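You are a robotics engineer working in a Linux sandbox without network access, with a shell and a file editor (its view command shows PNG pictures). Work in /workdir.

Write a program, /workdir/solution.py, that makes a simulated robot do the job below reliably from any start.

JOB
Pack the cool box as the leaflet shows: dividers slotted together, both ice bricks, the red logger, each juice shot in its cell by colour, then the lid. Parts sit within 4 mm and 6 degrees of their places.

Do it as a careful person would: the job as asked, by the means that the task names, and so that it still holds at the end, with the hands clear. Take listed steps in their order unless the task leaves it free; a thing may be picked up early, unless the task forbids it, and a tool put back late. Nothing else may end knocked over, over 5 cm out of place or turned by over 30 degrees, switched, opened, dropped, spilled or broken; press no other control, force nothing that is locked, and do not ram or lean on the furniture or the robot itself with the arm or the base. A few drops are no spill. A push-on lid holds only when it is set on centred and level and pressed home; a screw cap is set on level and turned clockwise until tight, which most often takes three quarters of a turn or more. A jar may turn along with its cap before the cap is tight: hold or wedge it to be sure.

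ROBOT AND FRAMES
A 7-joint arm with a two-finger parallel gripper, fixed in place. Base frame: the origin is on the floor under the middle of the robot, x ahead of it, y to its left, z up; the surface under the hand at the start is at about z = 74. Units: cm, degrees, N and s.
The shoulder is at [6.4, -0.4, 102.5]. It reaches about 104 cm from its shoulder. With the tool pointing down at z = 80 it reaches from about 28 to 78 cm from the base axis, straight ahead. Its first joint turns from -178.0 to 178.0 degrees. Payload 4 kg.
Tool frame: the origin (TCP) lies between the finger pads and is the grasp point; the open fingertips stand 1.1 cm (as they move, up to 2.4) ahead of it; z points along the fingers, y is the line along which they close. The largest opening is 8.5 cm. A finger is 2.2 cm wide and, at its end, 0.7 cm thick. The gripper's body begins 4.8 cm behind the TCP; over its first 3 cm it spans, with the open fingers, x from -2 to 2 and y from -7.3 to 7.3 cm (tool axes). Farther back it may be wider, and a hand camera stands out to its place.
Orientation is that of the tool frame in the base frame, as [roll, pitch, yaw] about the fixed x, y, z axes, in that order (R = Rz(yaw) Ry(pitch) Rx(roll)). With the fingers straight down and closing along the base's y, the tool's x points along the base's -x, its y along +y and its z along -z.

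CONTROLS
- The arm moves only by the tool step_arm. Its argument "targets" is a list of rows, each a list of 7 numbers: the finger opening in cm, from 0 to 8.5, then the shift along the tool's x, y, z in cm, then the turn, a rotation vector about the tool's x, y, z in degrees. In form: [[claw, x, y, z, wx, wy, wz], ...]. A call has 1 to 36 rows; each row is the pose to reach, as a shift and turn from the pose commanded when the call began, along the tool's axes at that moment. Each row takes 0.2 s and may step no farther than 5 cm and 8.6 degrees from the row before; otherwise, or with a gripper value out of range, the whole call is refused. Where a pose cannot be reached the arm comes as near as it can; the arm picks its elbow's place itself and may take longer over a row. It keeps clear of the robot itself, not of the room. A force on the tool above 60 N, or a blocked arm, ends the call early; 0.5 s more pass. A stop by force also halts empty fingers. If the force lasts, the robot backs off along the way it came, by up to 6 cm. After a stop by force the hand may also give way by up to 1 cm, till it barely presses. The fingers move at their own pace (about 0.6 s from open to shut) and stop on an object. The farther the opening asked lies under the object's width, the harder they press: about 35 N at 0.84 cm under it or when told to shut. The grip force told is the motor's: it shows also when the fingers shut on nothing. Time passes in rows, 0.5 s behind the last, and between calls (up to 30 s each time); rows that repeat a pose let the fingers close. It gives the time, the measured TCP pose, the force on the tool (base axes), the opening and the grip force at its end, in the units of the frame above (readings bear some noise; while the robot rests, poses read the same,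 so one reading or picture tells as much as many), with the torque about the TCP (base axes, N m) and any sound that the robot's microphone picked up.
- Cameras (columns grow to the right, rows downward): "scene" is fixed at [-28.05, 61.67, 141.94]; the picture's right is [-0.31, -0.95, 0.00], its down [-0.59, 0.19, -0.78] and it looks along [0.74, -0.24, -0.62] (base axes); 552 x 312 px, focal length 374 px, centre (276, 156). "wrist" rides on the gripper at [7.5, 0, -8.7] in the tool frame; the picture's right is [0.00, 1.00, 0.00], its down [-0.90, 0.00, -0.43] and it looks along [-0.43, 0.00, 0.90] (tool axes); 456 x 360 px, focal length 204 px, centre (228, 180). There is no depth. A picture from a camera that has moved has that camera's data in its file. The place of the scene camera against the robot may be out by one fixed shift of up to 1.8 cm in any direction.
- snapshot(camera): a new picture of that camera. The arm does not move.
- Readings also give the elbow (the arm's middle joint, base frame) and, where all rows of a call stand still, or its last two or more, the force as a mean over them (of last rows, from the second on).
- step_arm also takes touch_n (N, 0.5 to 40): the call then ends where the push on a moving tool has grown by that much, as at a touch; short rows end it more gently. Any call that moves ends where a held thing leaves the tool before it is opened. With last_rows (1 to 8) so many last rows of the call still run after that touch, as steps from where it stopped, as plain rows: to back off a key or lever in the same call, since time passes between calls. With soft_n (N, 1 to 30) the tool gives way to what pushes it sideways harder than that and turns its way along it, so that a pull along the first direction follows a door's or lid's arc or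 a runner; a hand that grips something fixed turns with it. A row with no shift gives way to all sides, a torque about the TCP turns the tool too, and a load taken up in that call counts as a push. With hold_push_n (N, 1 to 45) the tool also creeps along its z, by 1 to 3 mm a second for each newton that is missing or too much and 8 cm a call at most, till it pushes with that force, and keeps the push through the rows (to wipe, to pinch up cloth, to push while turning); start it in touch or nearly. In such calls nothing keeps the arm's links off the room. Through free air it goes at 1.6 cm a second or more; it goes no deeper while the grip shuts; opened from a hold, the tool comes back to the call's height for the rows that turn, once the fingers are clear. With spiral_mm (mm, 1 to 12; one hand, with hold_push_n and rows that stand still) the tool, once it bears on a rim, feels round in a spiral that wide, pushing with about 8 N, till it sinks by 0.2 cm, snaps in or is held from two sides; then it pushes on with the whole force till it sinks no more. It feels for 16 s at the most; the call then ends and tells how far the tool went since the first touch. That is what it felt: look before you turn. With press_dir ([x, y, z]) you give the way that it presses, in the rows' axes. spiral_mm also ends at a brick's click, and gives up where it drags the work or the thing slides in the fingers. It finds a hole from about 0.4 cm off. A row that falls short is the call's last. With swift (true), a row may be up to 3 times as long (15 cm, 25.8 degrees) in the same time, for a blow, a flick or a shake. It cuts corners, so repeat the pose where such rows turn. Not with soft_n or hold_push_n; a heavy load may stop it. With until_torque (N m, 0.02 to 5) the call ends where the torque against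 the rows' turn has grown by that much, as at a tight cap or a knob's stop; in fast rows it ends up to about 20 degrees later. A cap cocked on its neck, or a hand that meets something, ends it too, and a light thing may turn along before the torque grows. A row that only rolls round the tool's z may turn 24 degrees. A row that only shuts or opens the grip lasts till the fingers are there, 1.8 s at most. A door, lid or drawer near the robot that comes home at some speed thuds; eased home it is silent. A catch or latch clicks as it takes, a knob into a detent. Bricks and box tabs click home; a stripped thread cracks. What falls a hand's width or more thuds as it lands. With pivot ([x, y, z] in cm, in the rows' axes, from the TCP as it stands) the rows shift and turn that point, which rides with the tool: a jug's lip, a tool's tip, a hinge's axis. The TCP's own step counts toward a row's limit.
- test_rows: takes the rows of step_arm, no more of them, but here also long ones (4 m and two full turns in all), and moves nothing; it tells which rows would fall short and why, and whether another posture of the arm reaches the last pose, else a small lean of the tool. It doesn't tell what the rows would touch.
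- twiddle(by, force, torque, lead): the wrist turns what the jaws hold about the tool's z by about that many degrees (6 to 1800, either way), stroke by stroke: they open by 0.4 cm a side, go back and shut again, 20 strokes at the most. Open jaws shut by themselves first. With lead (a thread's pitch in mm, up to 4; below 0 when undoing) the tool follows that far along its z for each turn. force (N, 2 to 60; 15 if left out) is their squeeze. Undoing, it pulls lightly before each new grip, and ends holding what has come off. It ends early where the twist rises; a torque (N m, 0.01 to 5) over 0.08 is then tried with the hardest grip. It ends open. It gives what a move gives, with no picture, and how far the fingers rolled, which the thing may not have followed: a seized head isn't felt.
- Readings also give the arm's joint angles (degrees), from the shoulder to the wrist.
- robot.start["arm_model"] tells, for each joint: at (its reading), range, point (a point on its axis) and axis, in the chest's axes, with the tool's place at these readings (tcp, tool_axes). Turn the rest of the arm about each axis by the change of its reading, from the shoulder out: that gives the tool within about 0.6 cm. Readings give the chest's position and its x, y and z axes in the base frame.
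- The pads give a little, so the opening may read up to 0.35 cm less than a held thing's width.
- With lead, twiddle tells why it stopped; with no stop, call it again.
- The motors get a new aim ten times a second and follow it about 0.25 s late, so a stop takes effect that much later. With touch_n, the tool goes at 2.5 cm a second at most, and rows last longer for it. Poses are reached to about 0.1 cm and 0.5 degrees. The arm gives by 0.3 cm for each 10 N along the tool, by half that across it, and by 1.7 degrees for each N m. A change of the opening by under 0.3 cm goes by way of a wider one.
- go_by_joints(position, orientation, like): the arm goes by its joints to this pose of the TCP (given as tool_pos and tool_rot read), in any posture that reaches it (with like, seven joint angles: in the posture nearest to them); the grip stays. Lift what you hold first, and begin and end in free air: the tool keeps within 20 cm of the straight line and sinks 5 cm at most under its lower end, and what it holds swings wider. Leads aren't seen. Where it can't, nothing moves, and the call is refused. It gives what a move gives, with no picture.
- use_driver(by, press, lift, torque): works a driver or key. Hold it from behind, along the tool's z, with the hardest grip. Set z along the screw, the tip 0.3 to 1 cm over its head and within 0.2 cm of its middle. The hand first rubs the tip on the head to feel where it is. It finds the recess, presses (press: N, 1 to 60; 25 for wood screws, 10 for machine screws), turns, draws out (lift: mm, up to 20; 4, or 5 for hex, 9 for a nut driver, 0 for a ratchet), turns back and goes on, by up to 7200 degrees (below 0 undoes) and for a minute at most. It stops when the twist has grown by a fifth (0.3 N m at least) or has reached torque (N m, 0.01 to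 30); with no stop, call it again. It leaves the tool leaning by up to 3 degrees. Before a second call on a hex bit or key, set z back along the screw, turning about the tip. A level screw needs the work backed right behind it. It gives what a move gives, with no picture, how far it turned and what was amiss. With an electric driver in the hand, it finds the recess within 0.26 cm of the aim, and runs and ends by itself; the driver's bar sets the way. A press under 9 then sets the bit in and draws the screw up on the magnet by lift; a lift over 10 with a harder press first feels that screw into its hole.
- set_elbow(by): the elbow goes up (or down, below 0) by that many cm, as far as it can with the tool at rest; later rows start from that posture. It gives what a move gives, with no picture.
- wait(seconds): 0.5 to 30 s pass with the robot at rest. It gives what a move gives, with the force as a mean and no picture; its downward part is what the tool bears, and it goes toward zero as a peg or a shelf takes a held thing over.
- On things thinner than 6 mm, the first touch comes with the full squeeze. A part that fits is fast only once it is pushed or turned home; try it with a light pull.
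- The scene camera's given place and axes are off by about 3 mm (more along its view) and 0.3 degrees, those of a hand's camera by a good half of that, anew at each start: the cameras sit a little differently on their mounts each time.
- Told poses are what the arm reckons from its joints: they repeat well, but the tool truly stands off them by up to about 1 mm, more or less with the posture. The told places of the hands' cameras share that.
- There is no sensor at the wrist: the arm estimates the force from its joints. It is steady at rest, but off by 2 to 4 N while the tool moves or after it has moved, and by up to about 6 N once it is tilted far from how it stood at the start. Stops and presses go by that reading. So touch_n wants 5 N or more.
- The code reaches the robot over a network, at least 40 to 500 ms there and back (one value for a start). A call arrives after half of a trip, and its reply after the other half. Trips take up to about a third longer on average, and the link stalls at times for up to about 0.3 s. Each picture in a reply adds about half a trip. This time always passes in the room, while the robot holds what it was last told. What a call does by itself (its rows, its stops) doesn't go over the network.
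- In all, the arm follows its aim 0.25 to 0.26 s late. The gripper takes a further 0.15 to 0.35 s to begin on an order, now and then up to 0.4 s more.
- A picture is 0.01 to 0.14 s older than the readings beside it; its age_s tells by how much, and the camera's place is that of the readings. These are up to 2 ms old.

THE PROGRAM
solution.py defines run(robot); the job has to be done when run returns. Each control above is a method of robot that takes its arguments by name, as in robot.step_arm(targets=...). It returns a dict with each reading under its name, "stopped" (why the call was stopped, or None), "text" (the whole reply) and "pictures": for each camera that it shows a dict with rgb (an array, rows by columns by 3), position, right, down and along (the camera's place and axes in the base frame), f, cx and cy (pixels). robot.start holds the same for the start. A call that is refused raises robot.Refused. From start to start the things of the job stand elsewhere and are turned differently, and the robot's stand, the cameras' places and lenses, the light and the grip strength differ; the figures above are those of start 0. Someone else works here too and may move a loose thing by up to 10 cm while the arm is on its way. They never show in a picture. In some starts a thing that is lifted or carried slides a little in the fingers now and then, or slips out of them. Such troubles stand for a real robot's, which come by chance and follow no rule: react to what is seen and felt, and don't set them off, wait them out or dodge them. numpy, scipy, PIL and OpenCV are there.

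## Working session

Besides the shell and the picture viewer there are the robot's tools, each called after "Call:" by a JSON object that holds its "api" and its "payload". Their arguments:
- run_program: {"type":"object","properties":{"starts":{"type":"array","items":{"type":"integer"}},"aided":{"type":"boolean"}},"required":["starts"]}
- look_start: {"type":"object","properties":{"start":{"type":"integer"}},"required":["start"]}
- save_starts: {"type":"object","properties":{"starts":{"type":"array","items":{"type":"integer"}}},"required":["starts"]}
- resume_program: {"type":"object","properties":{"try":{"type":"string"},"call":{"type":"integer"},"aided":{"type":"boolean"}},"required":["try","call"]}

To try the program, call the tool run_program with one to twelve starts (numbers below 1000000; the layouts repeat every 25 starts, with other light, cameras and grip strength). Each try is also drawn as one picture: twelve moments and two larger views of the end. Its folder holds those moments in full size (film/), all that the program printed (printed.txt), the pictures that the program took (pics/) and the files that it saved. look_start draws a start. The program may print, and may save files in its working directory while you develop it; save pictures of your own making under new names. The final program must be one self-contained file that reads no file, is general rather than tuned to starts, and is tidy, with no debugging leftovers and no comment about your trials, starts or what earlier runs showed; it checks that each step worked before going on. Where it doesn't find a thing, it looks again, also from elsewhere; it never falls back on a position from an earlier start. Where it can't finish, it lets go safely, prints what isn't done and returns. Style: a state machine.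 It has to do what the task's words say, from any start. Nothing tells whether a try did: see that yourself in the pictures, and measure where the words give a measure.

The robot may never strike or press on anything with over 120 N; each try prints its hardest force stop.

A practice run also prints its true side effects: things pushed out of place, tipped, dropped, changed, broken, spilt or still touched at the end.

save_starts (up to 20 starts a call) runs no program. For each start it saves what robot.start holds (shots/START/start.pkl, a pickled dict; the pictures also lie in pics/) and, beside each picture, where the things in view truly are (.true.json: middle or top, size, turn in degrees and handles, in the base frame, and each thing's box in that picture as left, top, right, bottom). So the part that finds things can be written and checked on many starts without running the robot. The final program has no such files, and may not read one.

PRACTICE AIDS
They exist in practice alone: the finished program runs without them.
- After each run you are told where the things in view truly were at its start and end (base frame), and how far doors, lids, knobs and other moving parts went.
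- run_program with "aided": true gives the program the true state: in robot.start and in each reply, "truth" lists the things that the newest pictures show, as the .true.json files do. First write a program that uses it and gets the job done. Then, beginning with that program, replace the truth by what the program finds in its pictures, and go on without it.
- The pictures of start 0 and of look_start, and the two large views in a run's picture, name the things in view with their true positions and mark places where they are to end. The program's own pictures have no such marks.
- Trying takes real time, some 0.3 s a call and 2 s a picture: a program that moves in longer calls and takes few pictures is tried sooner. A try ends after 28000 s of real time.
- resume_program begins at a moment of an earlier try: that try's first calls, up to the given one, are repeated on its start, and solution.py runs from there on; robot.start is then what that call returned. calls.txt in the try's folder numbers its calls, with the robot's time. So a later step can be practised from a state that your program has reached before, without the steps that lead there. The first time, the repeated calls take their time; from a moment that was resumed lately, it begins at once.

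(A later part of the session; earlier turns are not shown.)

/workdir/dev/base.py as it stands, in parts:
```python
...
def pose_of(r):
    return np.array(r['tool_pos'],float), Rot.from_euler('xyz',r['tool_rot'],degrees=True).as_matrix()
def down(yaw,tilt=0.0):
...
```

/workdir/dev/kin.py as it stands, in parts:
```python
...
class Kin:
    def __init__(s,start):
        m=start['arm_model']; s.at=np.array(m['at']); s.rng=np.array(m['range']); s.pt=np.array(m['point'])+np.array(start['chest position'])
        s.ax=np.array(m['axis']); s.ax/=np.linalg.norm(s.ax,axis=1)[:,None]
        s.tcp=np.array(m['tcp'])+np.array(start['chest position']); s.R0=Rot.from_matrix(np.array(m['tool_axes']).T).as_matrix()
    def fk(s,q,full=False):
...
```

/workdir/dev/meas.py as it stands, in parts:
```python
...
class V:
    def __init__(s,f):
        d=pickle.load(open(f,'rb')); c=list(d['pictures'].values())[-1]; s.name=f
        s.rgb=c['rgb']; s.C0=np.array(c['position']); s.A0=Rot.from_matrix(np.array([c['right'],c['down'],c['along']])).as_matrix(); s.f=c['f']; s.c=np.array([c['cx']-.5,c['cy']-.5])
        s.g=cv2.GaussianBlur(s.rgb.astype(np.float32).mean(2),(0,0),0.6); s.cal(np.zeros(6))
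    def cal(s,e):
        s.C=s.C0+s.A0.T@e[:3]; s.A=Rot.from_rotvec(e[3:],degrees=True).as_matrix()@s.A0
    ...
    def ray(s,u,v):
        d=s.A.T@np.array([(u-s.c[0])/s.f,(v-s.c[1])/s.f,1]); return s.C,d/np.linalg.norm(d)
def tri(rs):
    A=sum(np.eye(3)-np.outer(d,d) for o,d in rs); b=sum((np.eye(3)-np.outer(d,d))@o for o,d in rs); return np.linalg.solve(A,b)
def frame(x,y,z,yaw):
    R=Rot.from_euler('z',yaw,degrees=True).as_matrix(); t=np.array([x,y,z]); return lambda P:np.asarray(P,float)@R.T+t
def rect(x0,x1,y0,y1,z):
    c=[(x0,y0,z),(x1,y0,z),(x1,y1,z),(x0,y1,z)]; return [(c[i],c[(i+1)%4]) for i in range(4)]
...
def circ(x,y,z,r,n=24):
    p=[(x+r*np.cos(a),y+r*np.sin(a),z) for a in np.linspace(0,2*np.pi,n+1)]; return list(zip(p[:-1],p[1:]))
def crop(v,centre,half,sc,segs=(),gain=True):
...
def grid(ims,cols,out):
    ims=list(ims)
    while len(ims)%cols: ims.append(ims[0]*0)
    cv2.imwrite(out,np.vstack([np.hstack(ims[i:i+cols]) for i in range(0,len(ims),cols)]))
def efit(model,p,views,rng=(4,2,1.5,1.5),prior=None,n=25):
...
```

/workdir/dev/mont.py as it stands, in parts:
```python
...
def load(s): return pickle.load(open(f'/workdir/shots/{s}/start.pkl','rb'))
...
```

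View /workdir/view/a.png

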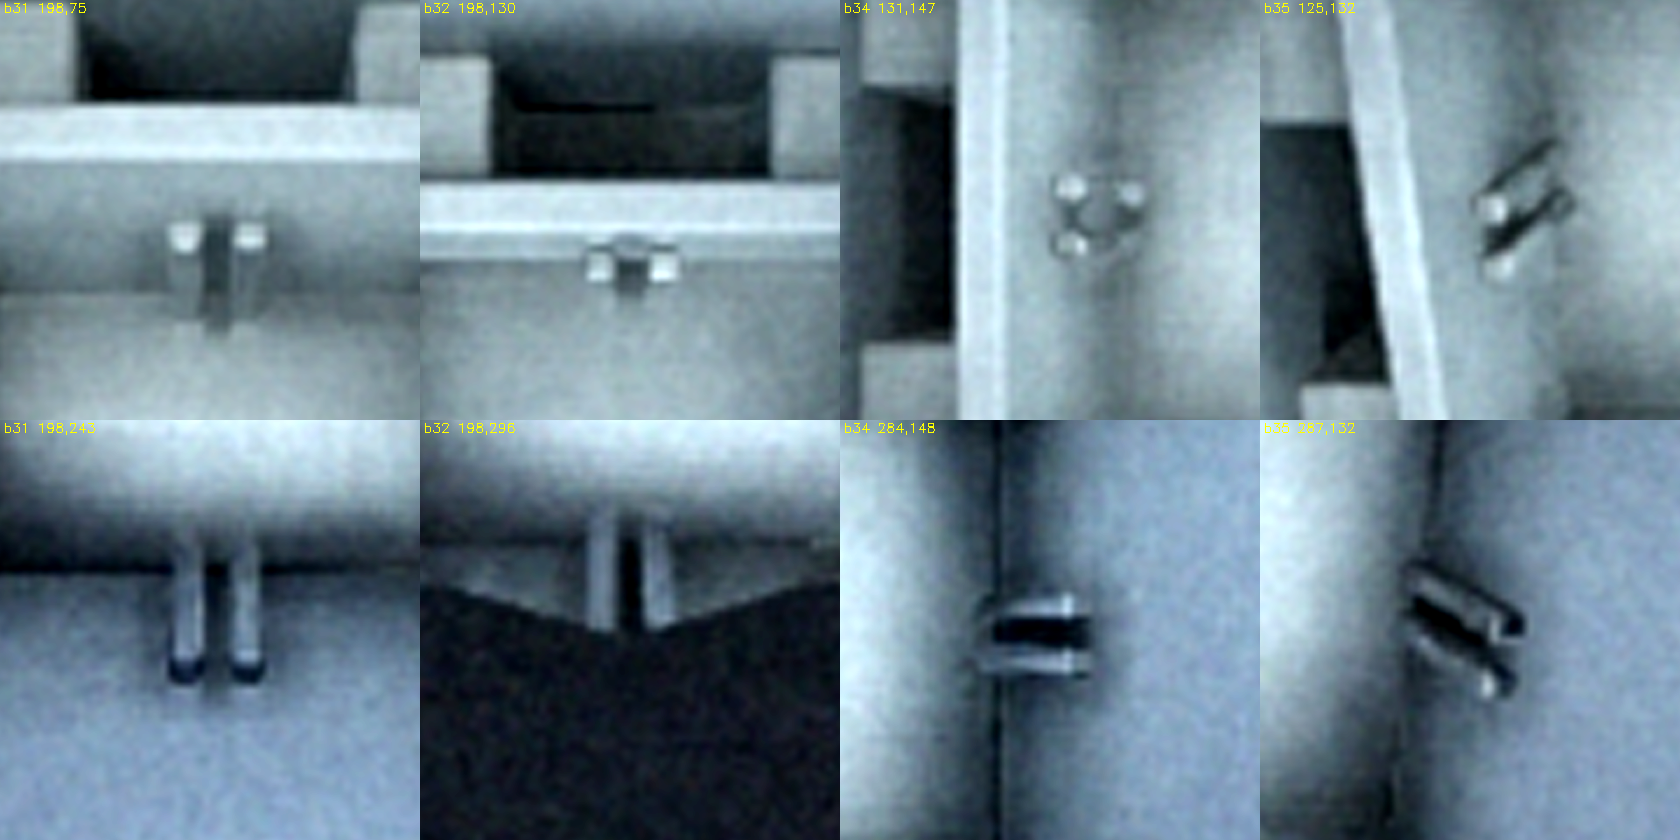

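```bash
cd /workdir/dev && cat > m3.py <<'E'
from meas import *
R='/workdir/runs/005_start0/'
p=pickle.load(open('p0.pkl','rb')); e=p[6:12]*[1,1,0,1,1,1]
def L(n,R=R):
    v=V(R+n+'.pkl'); v.cal(e); return v
vs={n:L(n) for n in 'b30 b31 b32 b33 b34 b35 b40 b41 b42 b43 b50 b51'.split()}
for n in ('a4','a5','a6','a1'): vs[n]=L(n,'/workdir/runs/004_start0/')
Rb=Rot.from_euler('z',p[3],degrees=True).as_matrix()
def T(*obs):
    return Rb.T@(tri([vs[n].ray(x0+(u+.5)/7-.5,y0+(v+.5)/7-.5) for n,x0,y0,u,v in obs])-[p[0],p[1],74])
if __name__=='__main__':
  print('post',T(('b31',198,75,185,237),('b32',198,130,178,268),('b34',131,147,230,243)),T(('b31',198,75,249,237),('b32',198,130,245,268),('b34',131,147,230,189)))
  print('post2',T(('b31',198,243,186,235),('b34',284,148,228,241)),T(('b31',198,243,247,235),('b34',284,148,228,184)))
  print('pocket',T(('b31',198,75,360,3),('b32',198,130,352,57),('b34',131,147,22,87)),T(('b32',198,130,70,57),('b34',131,147,22,345)))
  Fl=frame(24.7,59.9,74.8,-38); Fs=frame(27,53.6,74.8,-38)
  ims=[crop(vs['b42'],Fl([0,0,4]),52,4),crop(vs['b42'],Fl([-6,0,4]),26,8),crop(vs['b40'],Fl([0,0,4]),26,8),crop(vs['b42'],Fs([0,0,3]),26,8),
     crop(vs['b42'],[15.8,57.8,76],26,8),crop(vs['b41'],Fl([0,0,6]),26,8),crop(vs['b51'],[70.7,28,82],26,8),crop(vs['b34'],[59.5,28.7,79],52,4),
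     crop(vs['b42'],[40.3,75.5,76],52,4),crop(vs['a5'],[40.3,75.5,76],52,4),crop(vs['b42'],[27.8,47.4,79],52,4),crop(vs['b31'],[66,33,77],52,4)]
  grid(ims,4,'/workdir/view/a.png')
E
python3 m3.py
```

```text
post [-7.122 -0.446  5.601] [-7.121  0.455  5.606]
post2 [ 9.338 -0.428  6.094] [9.313 0.43  6.142]
pocket [-9.931  1.917  6.563] [-9.9   -1.914  6.693]
```

View /workdir/view/a.png

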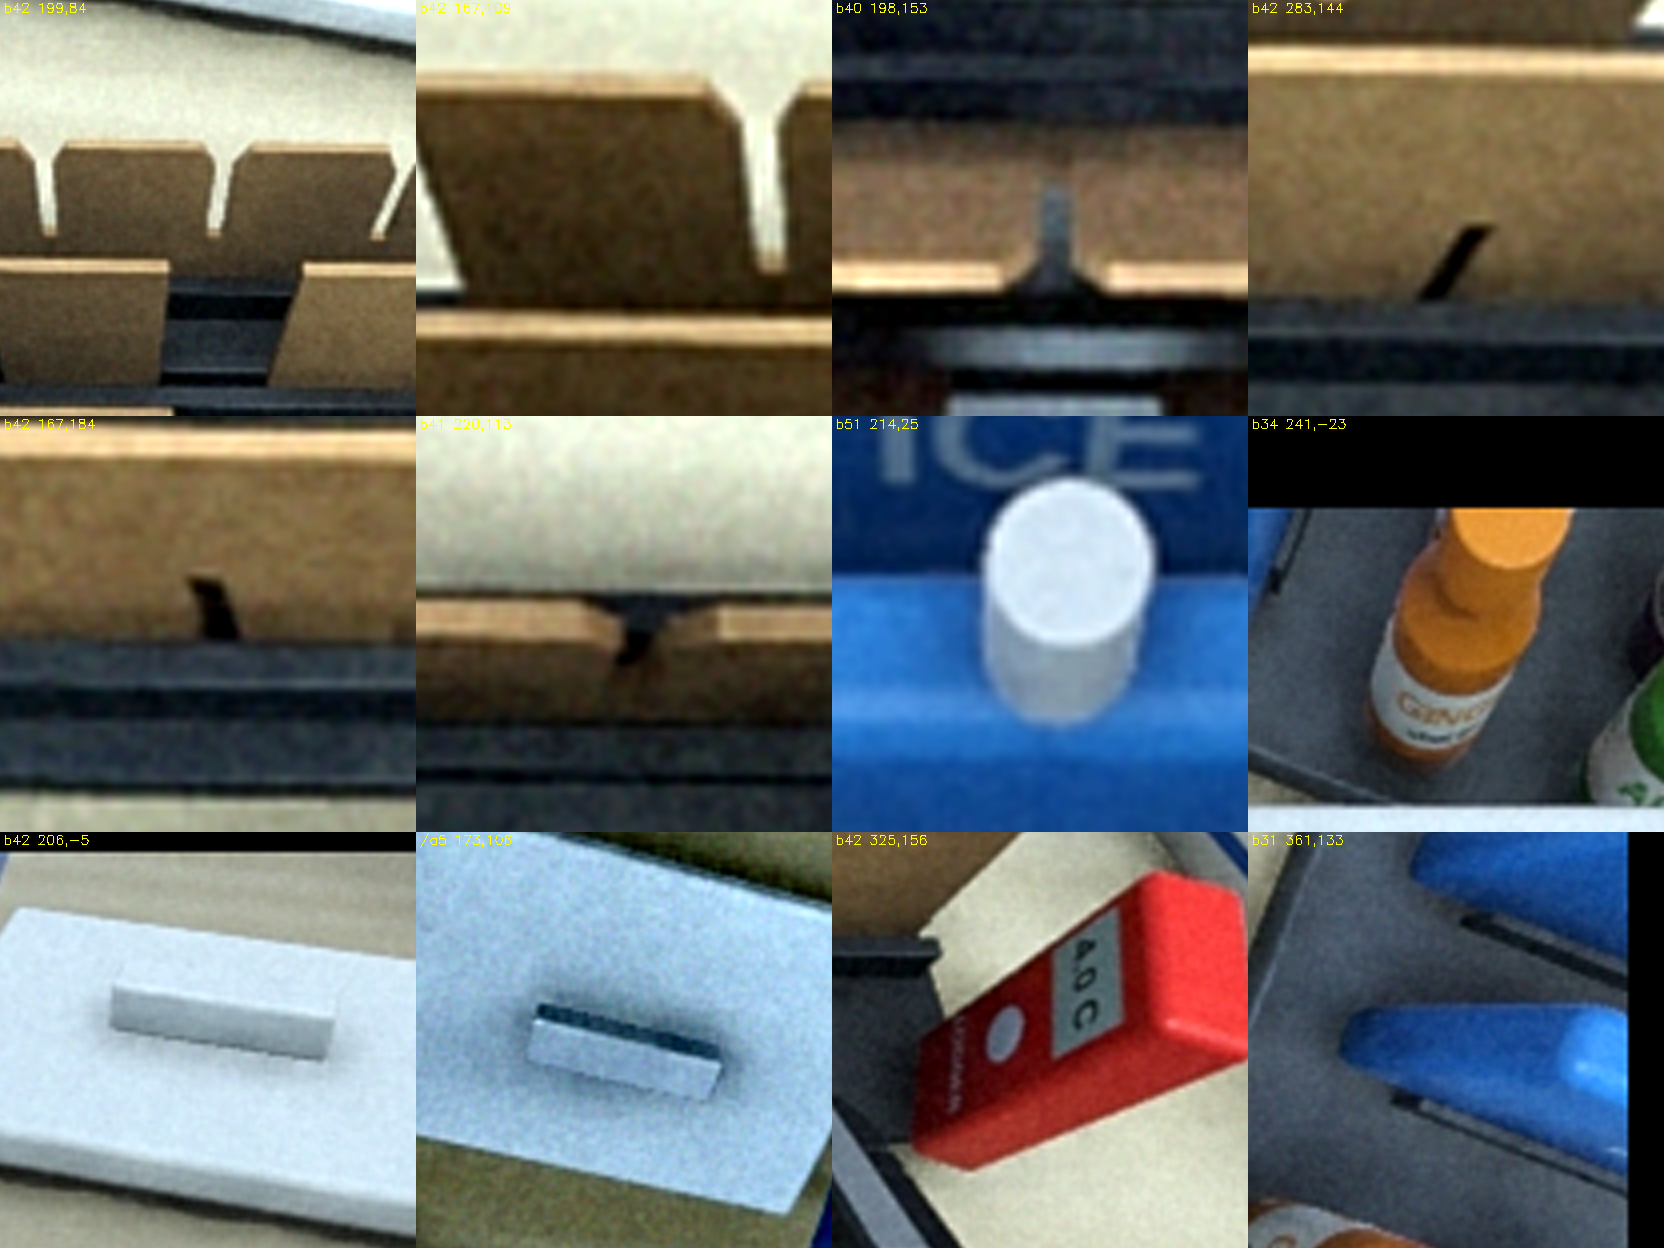

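Call:
{"api": "save_starts", "payload": {"starts": [25,26,27,28,29,30,31,32,33,34,35,36,37,38,39,40,41,42,43,44]}}

```text
shots/25: start.pkl, pics/000_scene.true.json, pics/000_wrist.true.json
shots/26: start.pkl, pics/000_scene.true.json, pics/000_wrist.true.json
shots/27: start.pkl, pics/000_scene.true.json, pics/000_wrist.true.json
shots/28: start.pkl, pics/000_scene.true.json, pics/000_wrist.true.json
shots/29: start.pkl, pics/000_scene.true.json, pics/000_wrist.true.json
shots/30: start.pkl, pics/000_scene.true.json, pics/000_wrist.true.json
shots/31: start.pkl, pics/000_scene.true.json, pics/000_wrist.true.json
shots/32: start.pkl, pics/000_scene.true.json, pics/000_wrist.true.json
shots/33: start.pkl, pics/000_scene.true.json, pics/000_wrist.true.json
shots/34: start.pkl, pics/000_scene.true.json, pics/000_wrist.true.json
shots/35: start.pkl, pics/000_scene.true.json, pics/000_wrist.true.json
shots/36: start.pkl, pics/000_scene.true.json, pics/000_wrist.true.json
shots/37: start.pkl, pics/000_scene.true.json, pics/000_wrist.true.json
shots/38: start.pkl, pics/000_scene.true.json, pics/000_wrist.true.json
shots/39: start.pkl, pics/000_scene.true.json, pics/000_wrist.true.json
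shots/40: start.pkl, pics/000_scene.true.json, pics/000_wrist.true.json
shots/41: start.pkl, pics/000_scene.true.json, pics/000_wrist.true.json
shots/42: start.pkl, pics/000_scene.true.json, pics/000_wrist.true.json
shots/43: start.pkl, pics/000_scene.true.json, pics/000_wrist.true.json
shots/44: start.pkl, pics/000_scene.true.json, pics/000_wrist.true.json
```

Call:
{"api": "save_starts", "payload": {"starts": [45,46,47,48,49,50,51,52,53,54,55,56,57,58,59,60,61,62,63,64]}}

```text
shots/45: start.pkl, pics/000_scene.true.json, pics/000_wrist.true.json
shots/46: start.pkl, pics/000_scene.true.json, pics/000_wrist.true.json
shots/47: start.pkl, pics/000_scene.true.json, pics/000_wrist.true.json
shots/48: start.pkl, pics/000_scene.true.json, pics/000_wrist.true.json
shots/49: start.pkl, pics/000_scene.true.json, pics/000_wrist.true.json
shots/50: start.pkl, pics/000_scene.true.json, pics/000_wrist.true.json
shots/51: start.pkl, pics/000_scene.true.json, pics/000_wrist.true.json
shots/52: start.pkl, pics/000_scene.true.json, pics/000_wrist.true.json
shots/53: start.pkl, pics/000_scene.true.json, pics/000_wrist.true.json
shots/54: start.pkl, pics/000_scene.true.json, pics/000_wrist.true.json
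shots/55: start.pkl, pics/000_scene.true.json, pics/000_wrist.true.json
shots/56: start.pkl, pics/000_scene.true.json, pics/000_wrist.true.json
shots/57: start.pkl, pics/000_scene.true.json, pics/000_wrist.true.json
shots/58: start.pkl, pics/000_scene.true.json, pics/000_wrist.true.json
shots/59: start.pkl, pics/000_scene.true.json, pics/000_wrist.true.json
shots/60: start.pkl, pics/000_scene.true.json, pics/000_wrist.true.json
shots/61: start.pkl, pics/000_scene.true.json, pics/000_wrist.true.json
shots/62: start.pkl, pics/000_scene.true.json, pics/000_wrist.true.json
shots/63: start.pkl, pics/000_scene.true.json, pics/000_wrist.true.json
shots/64: start.pkl, pics/000_scene.true.json, pics/000_wrist.true.json
```

```bash
cd /workdir/dev && cat > m4.py <<'E'
from m3 import *
def fit(name,f,q,vv,rng=(3,2,1.5,1)):
    q=efit(lambda q:(f(q),e),q,[vs[v] for v in vv.split()],rng=rng); print(name,q); return q
def FF(q,segs): F=frame(q[0],q[1],74,q[2]); return [F(s) for s in segs]
fit('lid',lambda q:FF(q,rect(-q[3],q[3],-q[4],q[4],q[5])),[40.3,75.5,-53,11.7,8.6,2.4],'a4 a5 b42 a1 b43 b40')
fit('handle',lambda q:FF(q,rect(-q[3],q[3],-q[4],q[4],q[5])),[40.3,75.5,-53,4,1,4.3],'a4 a5 b42 a1 b43',(2,1.5,1))
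fit('cap',lambda q:circ(*q),[63.5,24.7,82.9,1.35],'b51 b50 a6')
fit('bcap',lambda q:circ(*q),[70.7,28,83.2,.9],'b51 b50')
ims=[pickle.load(open(f'/workdir/shots/{s}/start.pkl','rb'))['pictures']['wrist']['rgb'] for s in range(65)]
m=np.mean(ims,0)[180:,:,::-1]; m=(255*(m/255)**.5).astype(np.uint8)
m=cv2.resize(m,None,fx=4,fy=4,interpolation=cv2.INTER_CUBIC)
cv2.imwrite('/workdir/view/a.png',m)
E
python3 m4.py 2>/dev/null
```

```text
res ['87:0.64', '100:0.15', '76:0.43', '67:0.28', '47:0.07', '18:0.13']
lid [ 40.244  75.247 -52.926  11.681   8.53    2.323]
res ['42:0.67', '49:0.12', '19:0.07', '39:0.15', '20:0.11']
handle [ 42.818  71.849 -52.789   8.648   1.121   4.153]
res ['510:0.09', '182:0.10', '375:0.51']
cap [63.533 24.616 82.841  1.363]
res ['469:0.17', '600:0.09']
bcap [70.768 27.886 83.101  0.851]
```

View /workdir/view/a.png

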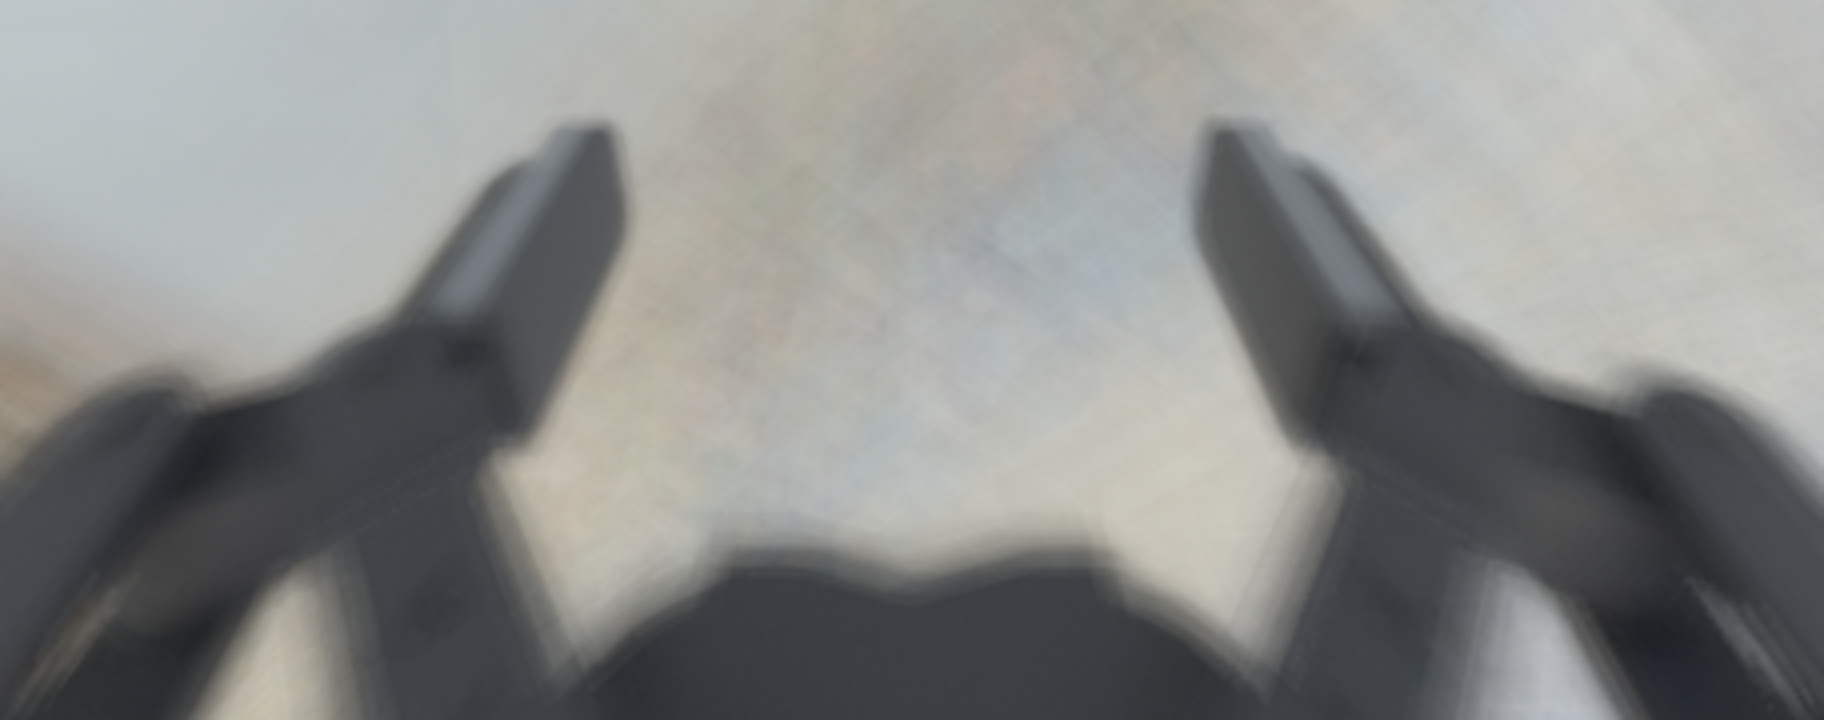

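```bash
cd /workdir/dev && cat > cal1.py <<'E'
from meas import *
D=[pickle.load(open(f'/workdir/shots/{s}/start.pkl','rb')) for s in range(65)]
Cs=[];As=[]
for d in D:
    m=d['arm_model']; R=np.array(m['tool_axes']).T; c=d['pictures']['wrist']
    Cs.append(R.T@(c['position']-np.array(d['tool_pos']))); As.append(np.array([c['right'],c['down'],c['along']])@R)
print(np.mean(Cs,0),np.std(Cs,0)); np.set_printoptions(precision=5); print(np.mean(As,0),np.std(As,0).max()); np.set_printoptions(precision=3)
C0=np.mean(Cs,0); A0=Rot.from_matrix(np.mean(As,0)).as_matrix(); f=204.1; cc=np.array([227.5,179.5])
# silhouette segments in the 4x picture, dark side on the right when walking a->b ; x-plane guess
S=[((614,135),(626,200),None),((622,240),(538,425),-1.1),((562,121),(606,121),1.1),((408,303),(495,182),0.7),((490,480),(565,650),1.95),
   ((10,465),(100,398),1.35),((205,408),(290,385),1.35),((738,556),(830,559),3.3),((610,657),(700,597),3.0),((362,690),(328,565),1.95),((850,565),(900,582),3.3)]
def bp(uv,x):
    u=(np.array(uv)+.5)/4-.5+[0,180]; d=A0.T@np.r_[(u-cc)/f,1]
    k=(-4.25-C0[1])/d[1] if x is None else (x-C0[0])/d[0]
    return np.r_[u,k]
P0=np.array([[bp(a,x),bp(b,x)] for a,b,x in S]); P0[1]=[bp(S[1][0],None),bp(S[1][1],None)]
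def to3(P): return (np.concatenate([(P[...,:2]-cc)/f,np.ones(P.shape[:-1]+(1,))],-1)*P[...,2:])@A0+C0
print(to3(P0).reshape(-1,6))
t=np.linspace(0,1,7)[None,:,None]
def pts(P):
    X=to3(P); X=np.concatenate([X,(X*[1,-1,1])[:,::-1]]); return (X[:,:1]*(1-t)+X[:,1:]*t).reshape(-1,3),np.repeat(X[:,1]-X[:,0],7,0)
def pr(X,e):
    q=((X-C0)@A0.T-e[:3])@Rot.from_rotvec(e[3:],degrees=True).as_matrix().T; return q[:,:2]/q[:,2:]*f+cc
G=[cv2.GaussianBlur(d['pictures']['wrist']['rgb'].astype(np.float32).max(2),(0,0),.6) for d in D]
def measure(g,P,e,r):
    X,T=pts(P); u=pr(X,e); d=pr(X+T*1e-3,e)-u; d/=np.linalg.norm(d,axis=1)[:,None]; nn=np.c_[d[:,1],-d[:,0]]
    s=np.arange(-r-1,r+1.01,.25); q=u[:,None,None]+nn[:,None,None]*s[None,:,None,None]+d[:,None,None]*np.arange(-2,3)[None,None,:,None]
    I=map_coordinates(g,[q[...,1],q[...,0]],order=1,mode='nearest').mean(2); Gd=(I[:,6:]-I[:,:-6]); W=Gd*(np.minimum.accumulate(I[:,:-6],1)<60)/(1+np.maximum(0,np.maximum.accumulate(I[:,:-6],1)-70)/10); k=W.argmax(1)
    ok=(k>0)&(k<Gd.shape[1]-1)&(W.max(1)>12); k=np.clip(k,1,Gd.shape[1]-2); i=np.arange(len(k))
    a,b,c=Gd[i,k-1],Gd[i,k],Gd[i,k+1]; off=s[k+3]+np.clip(.25*(a-c)/(2*(a-2*b+c)-1e-9),-.5,.5)
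    return ok,nn,u+nn*off[:,None]
E=np.zeros((65,6)); P=P0.copy(); w=1/np.array([.1,.1,.1,.15,.15,.15])*.2
for it,r in enumerate((12,8,4,3,2,2,2,2)):
    M=[measure(g,P,e,r) for g,e in zip(G,E)]
    for rep in range(3):
        X,_=pts(P)
        for j,(ok,nn,m) in enumerate(M):
            E[j]=least_squares(lambda e:np.r_[((pr(X,e)-m)*nn).sum(1)[ok],e*w],E[j],loss='cauchy',f_scale=max(.3,r/5)).x
        E-=E.mean(0)
        def res(p):
            Q=p.reshape(P.shape); X,_=pts(Q); dq=(Q-P0)*[.2,.2,5]; dq[:3,:,2]*=20
            return np.concatenate([((pr(X,e)-m)*nn).sum(1)[ok] for e,(ok,nn,m) in zip(E,M)]+[dq.ravel()])
        if it>0: P=least_squares(res,P.ravel(),loss='soft_l1',f_scale=.3,max_nfev=4).x.reshape(P.shape)
    X,_=pts(P); R=np.array([np.where(ok,((pr(X,e)-m)*nn).sum(1),np.nan) for e,(ok,nn,m) in zip(E,M)])
    print(r,np.nanmedian(np.abs(R)),E.std(0))
print(np.nanmedian(np.abs(R).reshape(65,22,7),axis=(0,2)),np.isfinite(R).reshape(65,22,7).mean((0,2)))
print(np.nanmedian(np.abs(R),1))
print(to3(P).reshape(-1,6)); print(E[:3]); print(np.corrcoef(E.T))
pickle.dump((to3(P),E,C0,A0),open('cal.pkl','wb'))
E
time python3 cal1.py
```

```text
[ 7.509 -0.003 -8.633] [0.033 0.03  0.023]
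[[-0.00013  1.      -0.00008]
 [-0.90263 -0.00015 -0.43044]
 [-0.43044  0.00002  0.90263]] 0.000987646568427697
[[ 0.747 -4.25   1.054 -0.41  -4.25   1.045]
 [-0.83  -4.25   0.658 -0.852 -4.25  -2.337]
 [ 1.1   -4.862  0.884  1.1   -4.25   0.884]
 [ 0.7   -5.486 -2.031  0.7   -5.498  0.053]
 [ 1.95  -2.988 -4.88   1.95  -2.056 -5.927]
 [ 1.35  -7.201 -4.349  1.35  -7.033 -3.735]
 [ 1.35  -6.047 -3.833  1.35  -5.477 -3.604]
 [ 3.3   -0.859 -6.181  3.3   -0.404 -6.195]
 [ 3.    -1.442 -6.467  3.    -1.074 -6.205]
 [ 1.95  -3.138 -6.125  1.95  -3.767 -5.45 ]
 [ 3.3   -0.304 -6.223  3.3   -0.058 -6.3  ]]
12 2.1441712774819726 [0.051 0.081 0.129 0.333 0.332 0.198]
8 2.1092359602017097 [0.058 0.082 0.135 0.409 0.294 0.182]
4 1.6399133224181954 [0.075 0.094 0.132 0.565 0.331 0.245]
3 1.4515669122179071 [0.088 0.122 0.117 0.855 0.407 0.276]
2 1.2694684440243647 [0.085 0.101 0.126 0.665 0.417 0.293]
2 1.1698074573256638 [0.087 0.112 0.121 0.763 0.417 0.375]
2 1.184428371638373 [0.087 0.108 0.125 0.674 0.411 0.374]
2 1.1460656571024805 [0.088 0.118 0.125 0.755 0.423 0.375]
[0.205 1.309 0.71  1.276 1.342 1.041 1.165 3.036 3.252 0.968 2.661 0.525 1.623 0.721 1.043 1.21  1.152 1.408 3.095 3.104 1.018 2.797] [0.888 0.782 0.585 0.624 0.831 0.633 0.657 0.138 0.013 0.121 0.187 0.743 0.637 0.516 0.791 0.703 0.763 0.736 0.108 0.037 0.273 0.125]
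[1.224 0.961 1.227 0.548 0.994 1.187 1.131 1.203 1.262 0.681 1.154 0.762 1.257 1.25  1.042 1.166 1.528 0.983 0.753 0.978 1.062 1.056 1.146 1.461
 1.139 1.259 1.463 1.059 0.963 1.102 1.114 1.353 0.978 1.332 1.048 1.036 1.525 1.188 1.388 0.967 1.03  1.276 0.983 1.39  0.459 1.454 1.184 1.263
 0.867 0.807 1.459 1.024 1.145 1.069 1.233 1.23  0.499 1.165 0.813 1.136 1.23  1.06  0.92  0.581 0.81 ]
[[ 0.747 -4.25   1.054 -0.41  -4.25   1.045]
 [-0.83  -4.25   0.658 -0.852 -4.25  -2.337]
 [ 1.1   -4.862  0.884  1.1   -4.25   0.884]
 [ 0.7   -5.486 -2.031  0.7   -5.498  0.053]
 [ 1.95  -2.988 -4.88   1.95  -2.056 -5.927]
 [ 1.35  -7.201 -4.349  1.35  -7.033 -3.735]
 [ 1.35  -6.047 -3.833  1.35  -5.477 -3.604]
 [ 3.3   -0.859 -6.181  3.3   -0.404 -6.195]
 [ 3.    -1.442 -6.467  3.    -1.074 -6.205]
 [ 1.95  -3.138 -6.125  1.95  -3.767 -5.45 ]
 [ 3.3   -0.304 -6.223  3.3   -0.058 -6.3  ]]
[[ 0.03  -0.073  0.021 -0.015  0.05   0.143]
 [ 0.028 -0.098  0.011  0.28   0.246 -0.581]
 [-0.087  0.168  0.037 -0.919  0.388 -0.081]]
[[ 1.    -0.018  0.243 -0.006  0.333 -0.278]
 [-0.018  1.     0.357 -0.692 -0.108  0.25 ]
 [ 0.243  0.357  1.    -0.187  0.14  -0.296]
 [-0.006 -0.692 -0.187  1.     0.094 -0.149]
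 [ 0.333 -0.108  0.14   0.094  1.    -0.269]
 [-0.278  0.25  -0.296 -0.149 -0.269  1.   ]]
real	0m17.944s
user	0m20.325s
sys	0m0.328s
```

```bash
cd /workdir/dev && python3 - <<'E'
s=open('cal1.py').read()
a=s.index("E=np.zeros((65,6))"); 
s=s[:a]+'''
def gn(res,p,scale,nprior,it=4):
    p=p.copy()
    for _ in range(it):
        r=res(p); J=np.array([(res(p+1e-4*np.eye(len(p))[i])-r)/1e-4 for i in range(len(p))]).T
        w=1/(1+(r/scale)**2); w[len(r)-nprior:]=1
        p-=np.linalg.solve(J.T@(J*w[:,None]),J.T@(r*w))
    return p
E=np.zeros((65,6)); P=P0.copy(); w=1/np.array([.1,.1,.1,.15,.15,.15])*.3
for it,r in enumerate((14,14,8,4,3,2,2,2,2)):
    M=[measure(g,P,e,r) for g,e in zip(G,E)]
    for rep in range(3):
        X,_=pts(P)
        for j,(ok,nn,m) in enumerate(M):
            E[j]=gn(lambda e:np.r_[((pr(X,e)-m)*nn).sum(1)[ok],e*w*max(1,r/2)],E[j],max(.3,r/4),6)
        E-=E.mean(0)
        def res(p):
            Q=p.reshape(P.shape); X,_=pts(Q); dq=(Q-P0)*[.2,.2,3 if it>2 else 100]; dq[:3,:,2]*=30
            return np.concatenate([((pr(X,e)-m)*nn).sum(1)[ok] for e,(ok,nn,m) in zip(E,M)]+[dq.ravel()])
        P=gn(res,P.ravel(),max(.3,r/4),P.size,1).reshape(P.shape)
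    X,_=pts(P); R=np.array([np.where(ok,((pr(X,e)-m)*nn).sum(1),np.nan) for e,(ok,nn,m) in zip(E,M)])
    print(r,np.nanmedian(np.abs(R)),E.std(0))
print(np.nanmedian(np.abs(R).reshape(65,22,7),axis=(0,2)),np.isfinite(R).reshape(65,22,7).mean((0,2)))
print(np.nanmedian(np.abs(R),1))
print(to3(P).reshape(-1,6)); print(E[:3]); print(np.corrcoef(E.T))
pickle.dump((to3(P),E,C0,A0),open('cal.pkl','wb'))
ims=[]
for j in (0,1):
    im=cv2.resize((255*(D[j]['pictures']['wrist']['rgb'][180:,:,::-1]/255)**.6).astype(np.uint8),None,fx=3,fy=3,interpolation=cv2.INTER_CUBIC)
    for u in pr(X,E[j]): cv2.circle(im,tuple(((u-[0,180]+.5)*3).astype(int)),2,(0,0,255),-1)
    ims.append(im)
grid(ims,1,'/workdir/view/a.png')
'''
s=s.replace("print(to3(P0).reshape(-1,6))\n","")
open('cal1.py','w').write(s)
E
time python3 cal1.py
```

```text
[ 7.509 -0.003 -8.633] [0.033 0.03  0.023]
[[-0.00013  1.      -0.00008]
 [-0.90263 -0.00015 -0.43044]
 [-0.43044  0.00002  0.90263]] 0.000987646568427697
14 0.44640898172747334 [0.08  0.072 0.157 0.145 0.129 0.071]
14 0.43778430169529114 [0.082 0.067 0.16  0.153 0.121 0.074]
8 0.3757533357514001 [0.077 0.063 0.144 0.191 0.138 0.081]
4 0.3670838705941548 [0.07  0.061 0.15  0.227 0.19  0.112]
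3 0.3263217014030162 [0.075 0.063 0.156 0.204 0.171 0.116]
2 0.29933849001896684 [0.078 0.064 0.158 0.213 0.167 0.119]
2 0.2912245450246495 [0.079 0.064 0.159 0.223 0.164 0.119]
2 0.2848066424820028 [0.08  0.065 0.16  0.22  0.161 0.119]
2 0.2842917795777858 [0.082 0.066 0.161 0.211 0.156 0.118]
[0.269 0.309 0.101 0.318 0.488 0.579 0.156 0.189 0.554 0.976 0.174 0.284 0.269 0.098 0.305 0.61  0.416 0.163 0.196 0.347 0.334 0.124] [0.976 0.976 0.629 0.987 0.991 0.919 0.996 0.991 0.971 0.846 0.993 0.969 0.991 0.552 0.991 0.993 0.954 1.    0.993 1.    0.855 0.998]
[0.273 0.238 0.26  0.31  0.258 0.303 0.243 0.293 0.305 0.291 0.301 0.275 0.279 0.318 0.284 0.306 0.311 0.285 0.291 0.261 0.293 0.297 0.268 0.299
 0.291 0.285 0.273 0.309 0.28  0.327 0.249 0.257 0.293 0.296 0.255 0.298 0.301 0.258 0.263 0.288 0.265 0.266 0.258 0.348 0.313 0.285 0.255 0.318
 0.235 0.264 0.287 0.324 0.359 0.292 0.263 0.315 0.242 0.265 0.293 0.265 0.27  0.312 0.29  0.276 0.262]
[[ 0.748 -4.2    1.055 -0.392 -4.197  1.053]
 [-0.861 -4.168  0.643 -0.861 -4.158 -2.342]
 [ 1.097 -4.862  0.883  1.086 -4.25   0.877]
 [ 0.98  -5.376 -2.134  0.863 -5.434  0.01 ]
 [ 2.255 -2.796 -5.006  2.489 -1.844 -6.14 ]
 [ 1.8   -6.718 -4.582  1.472 -6.987 -3.756]
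 [ 1.718 -5.751 -4.026  1.642 -5.261 -3.765]
 [ 2.318 -1.082 -5.502  2.278 -0.514 -5.496]
 [ 2.285 -1.809 -6.043  2.222 -1.409 -5.699]
 [ 2.428 -3.027 -6.333  2.246 -3.69  -5.6  ]
 [ 2.194 -0.335 -5.518  2.196 -0.017 -5.599]]
[[-0.001 -0.056  0.06  -0.229 -0.055  0.133]
 [-0.041  0.022  0.08  -0.202  0.021  0.035]
 [-0.124  0.034  0.124  0.02   0.11  -0.08 ]]
[[ 1.     0.02  -0.138  0.203 -0.751  0.261]
 [ 0.02   1.     0.429  0.403 -0.037  0.21 ]
 [-0.138  0.429  1.    -0.537  0.035  0.137]
 [ 0.203  0.403 -0.537  1.    -0.051  0.031]
 [-0.751 -0.037  0.035 -0.051  1.    -0.281]
 [ 0.261  0.21   0.137  0.031 -0.281  1.   ]]
real	0m8.952s
user	0m11.517s
sys	0m0.280s
```

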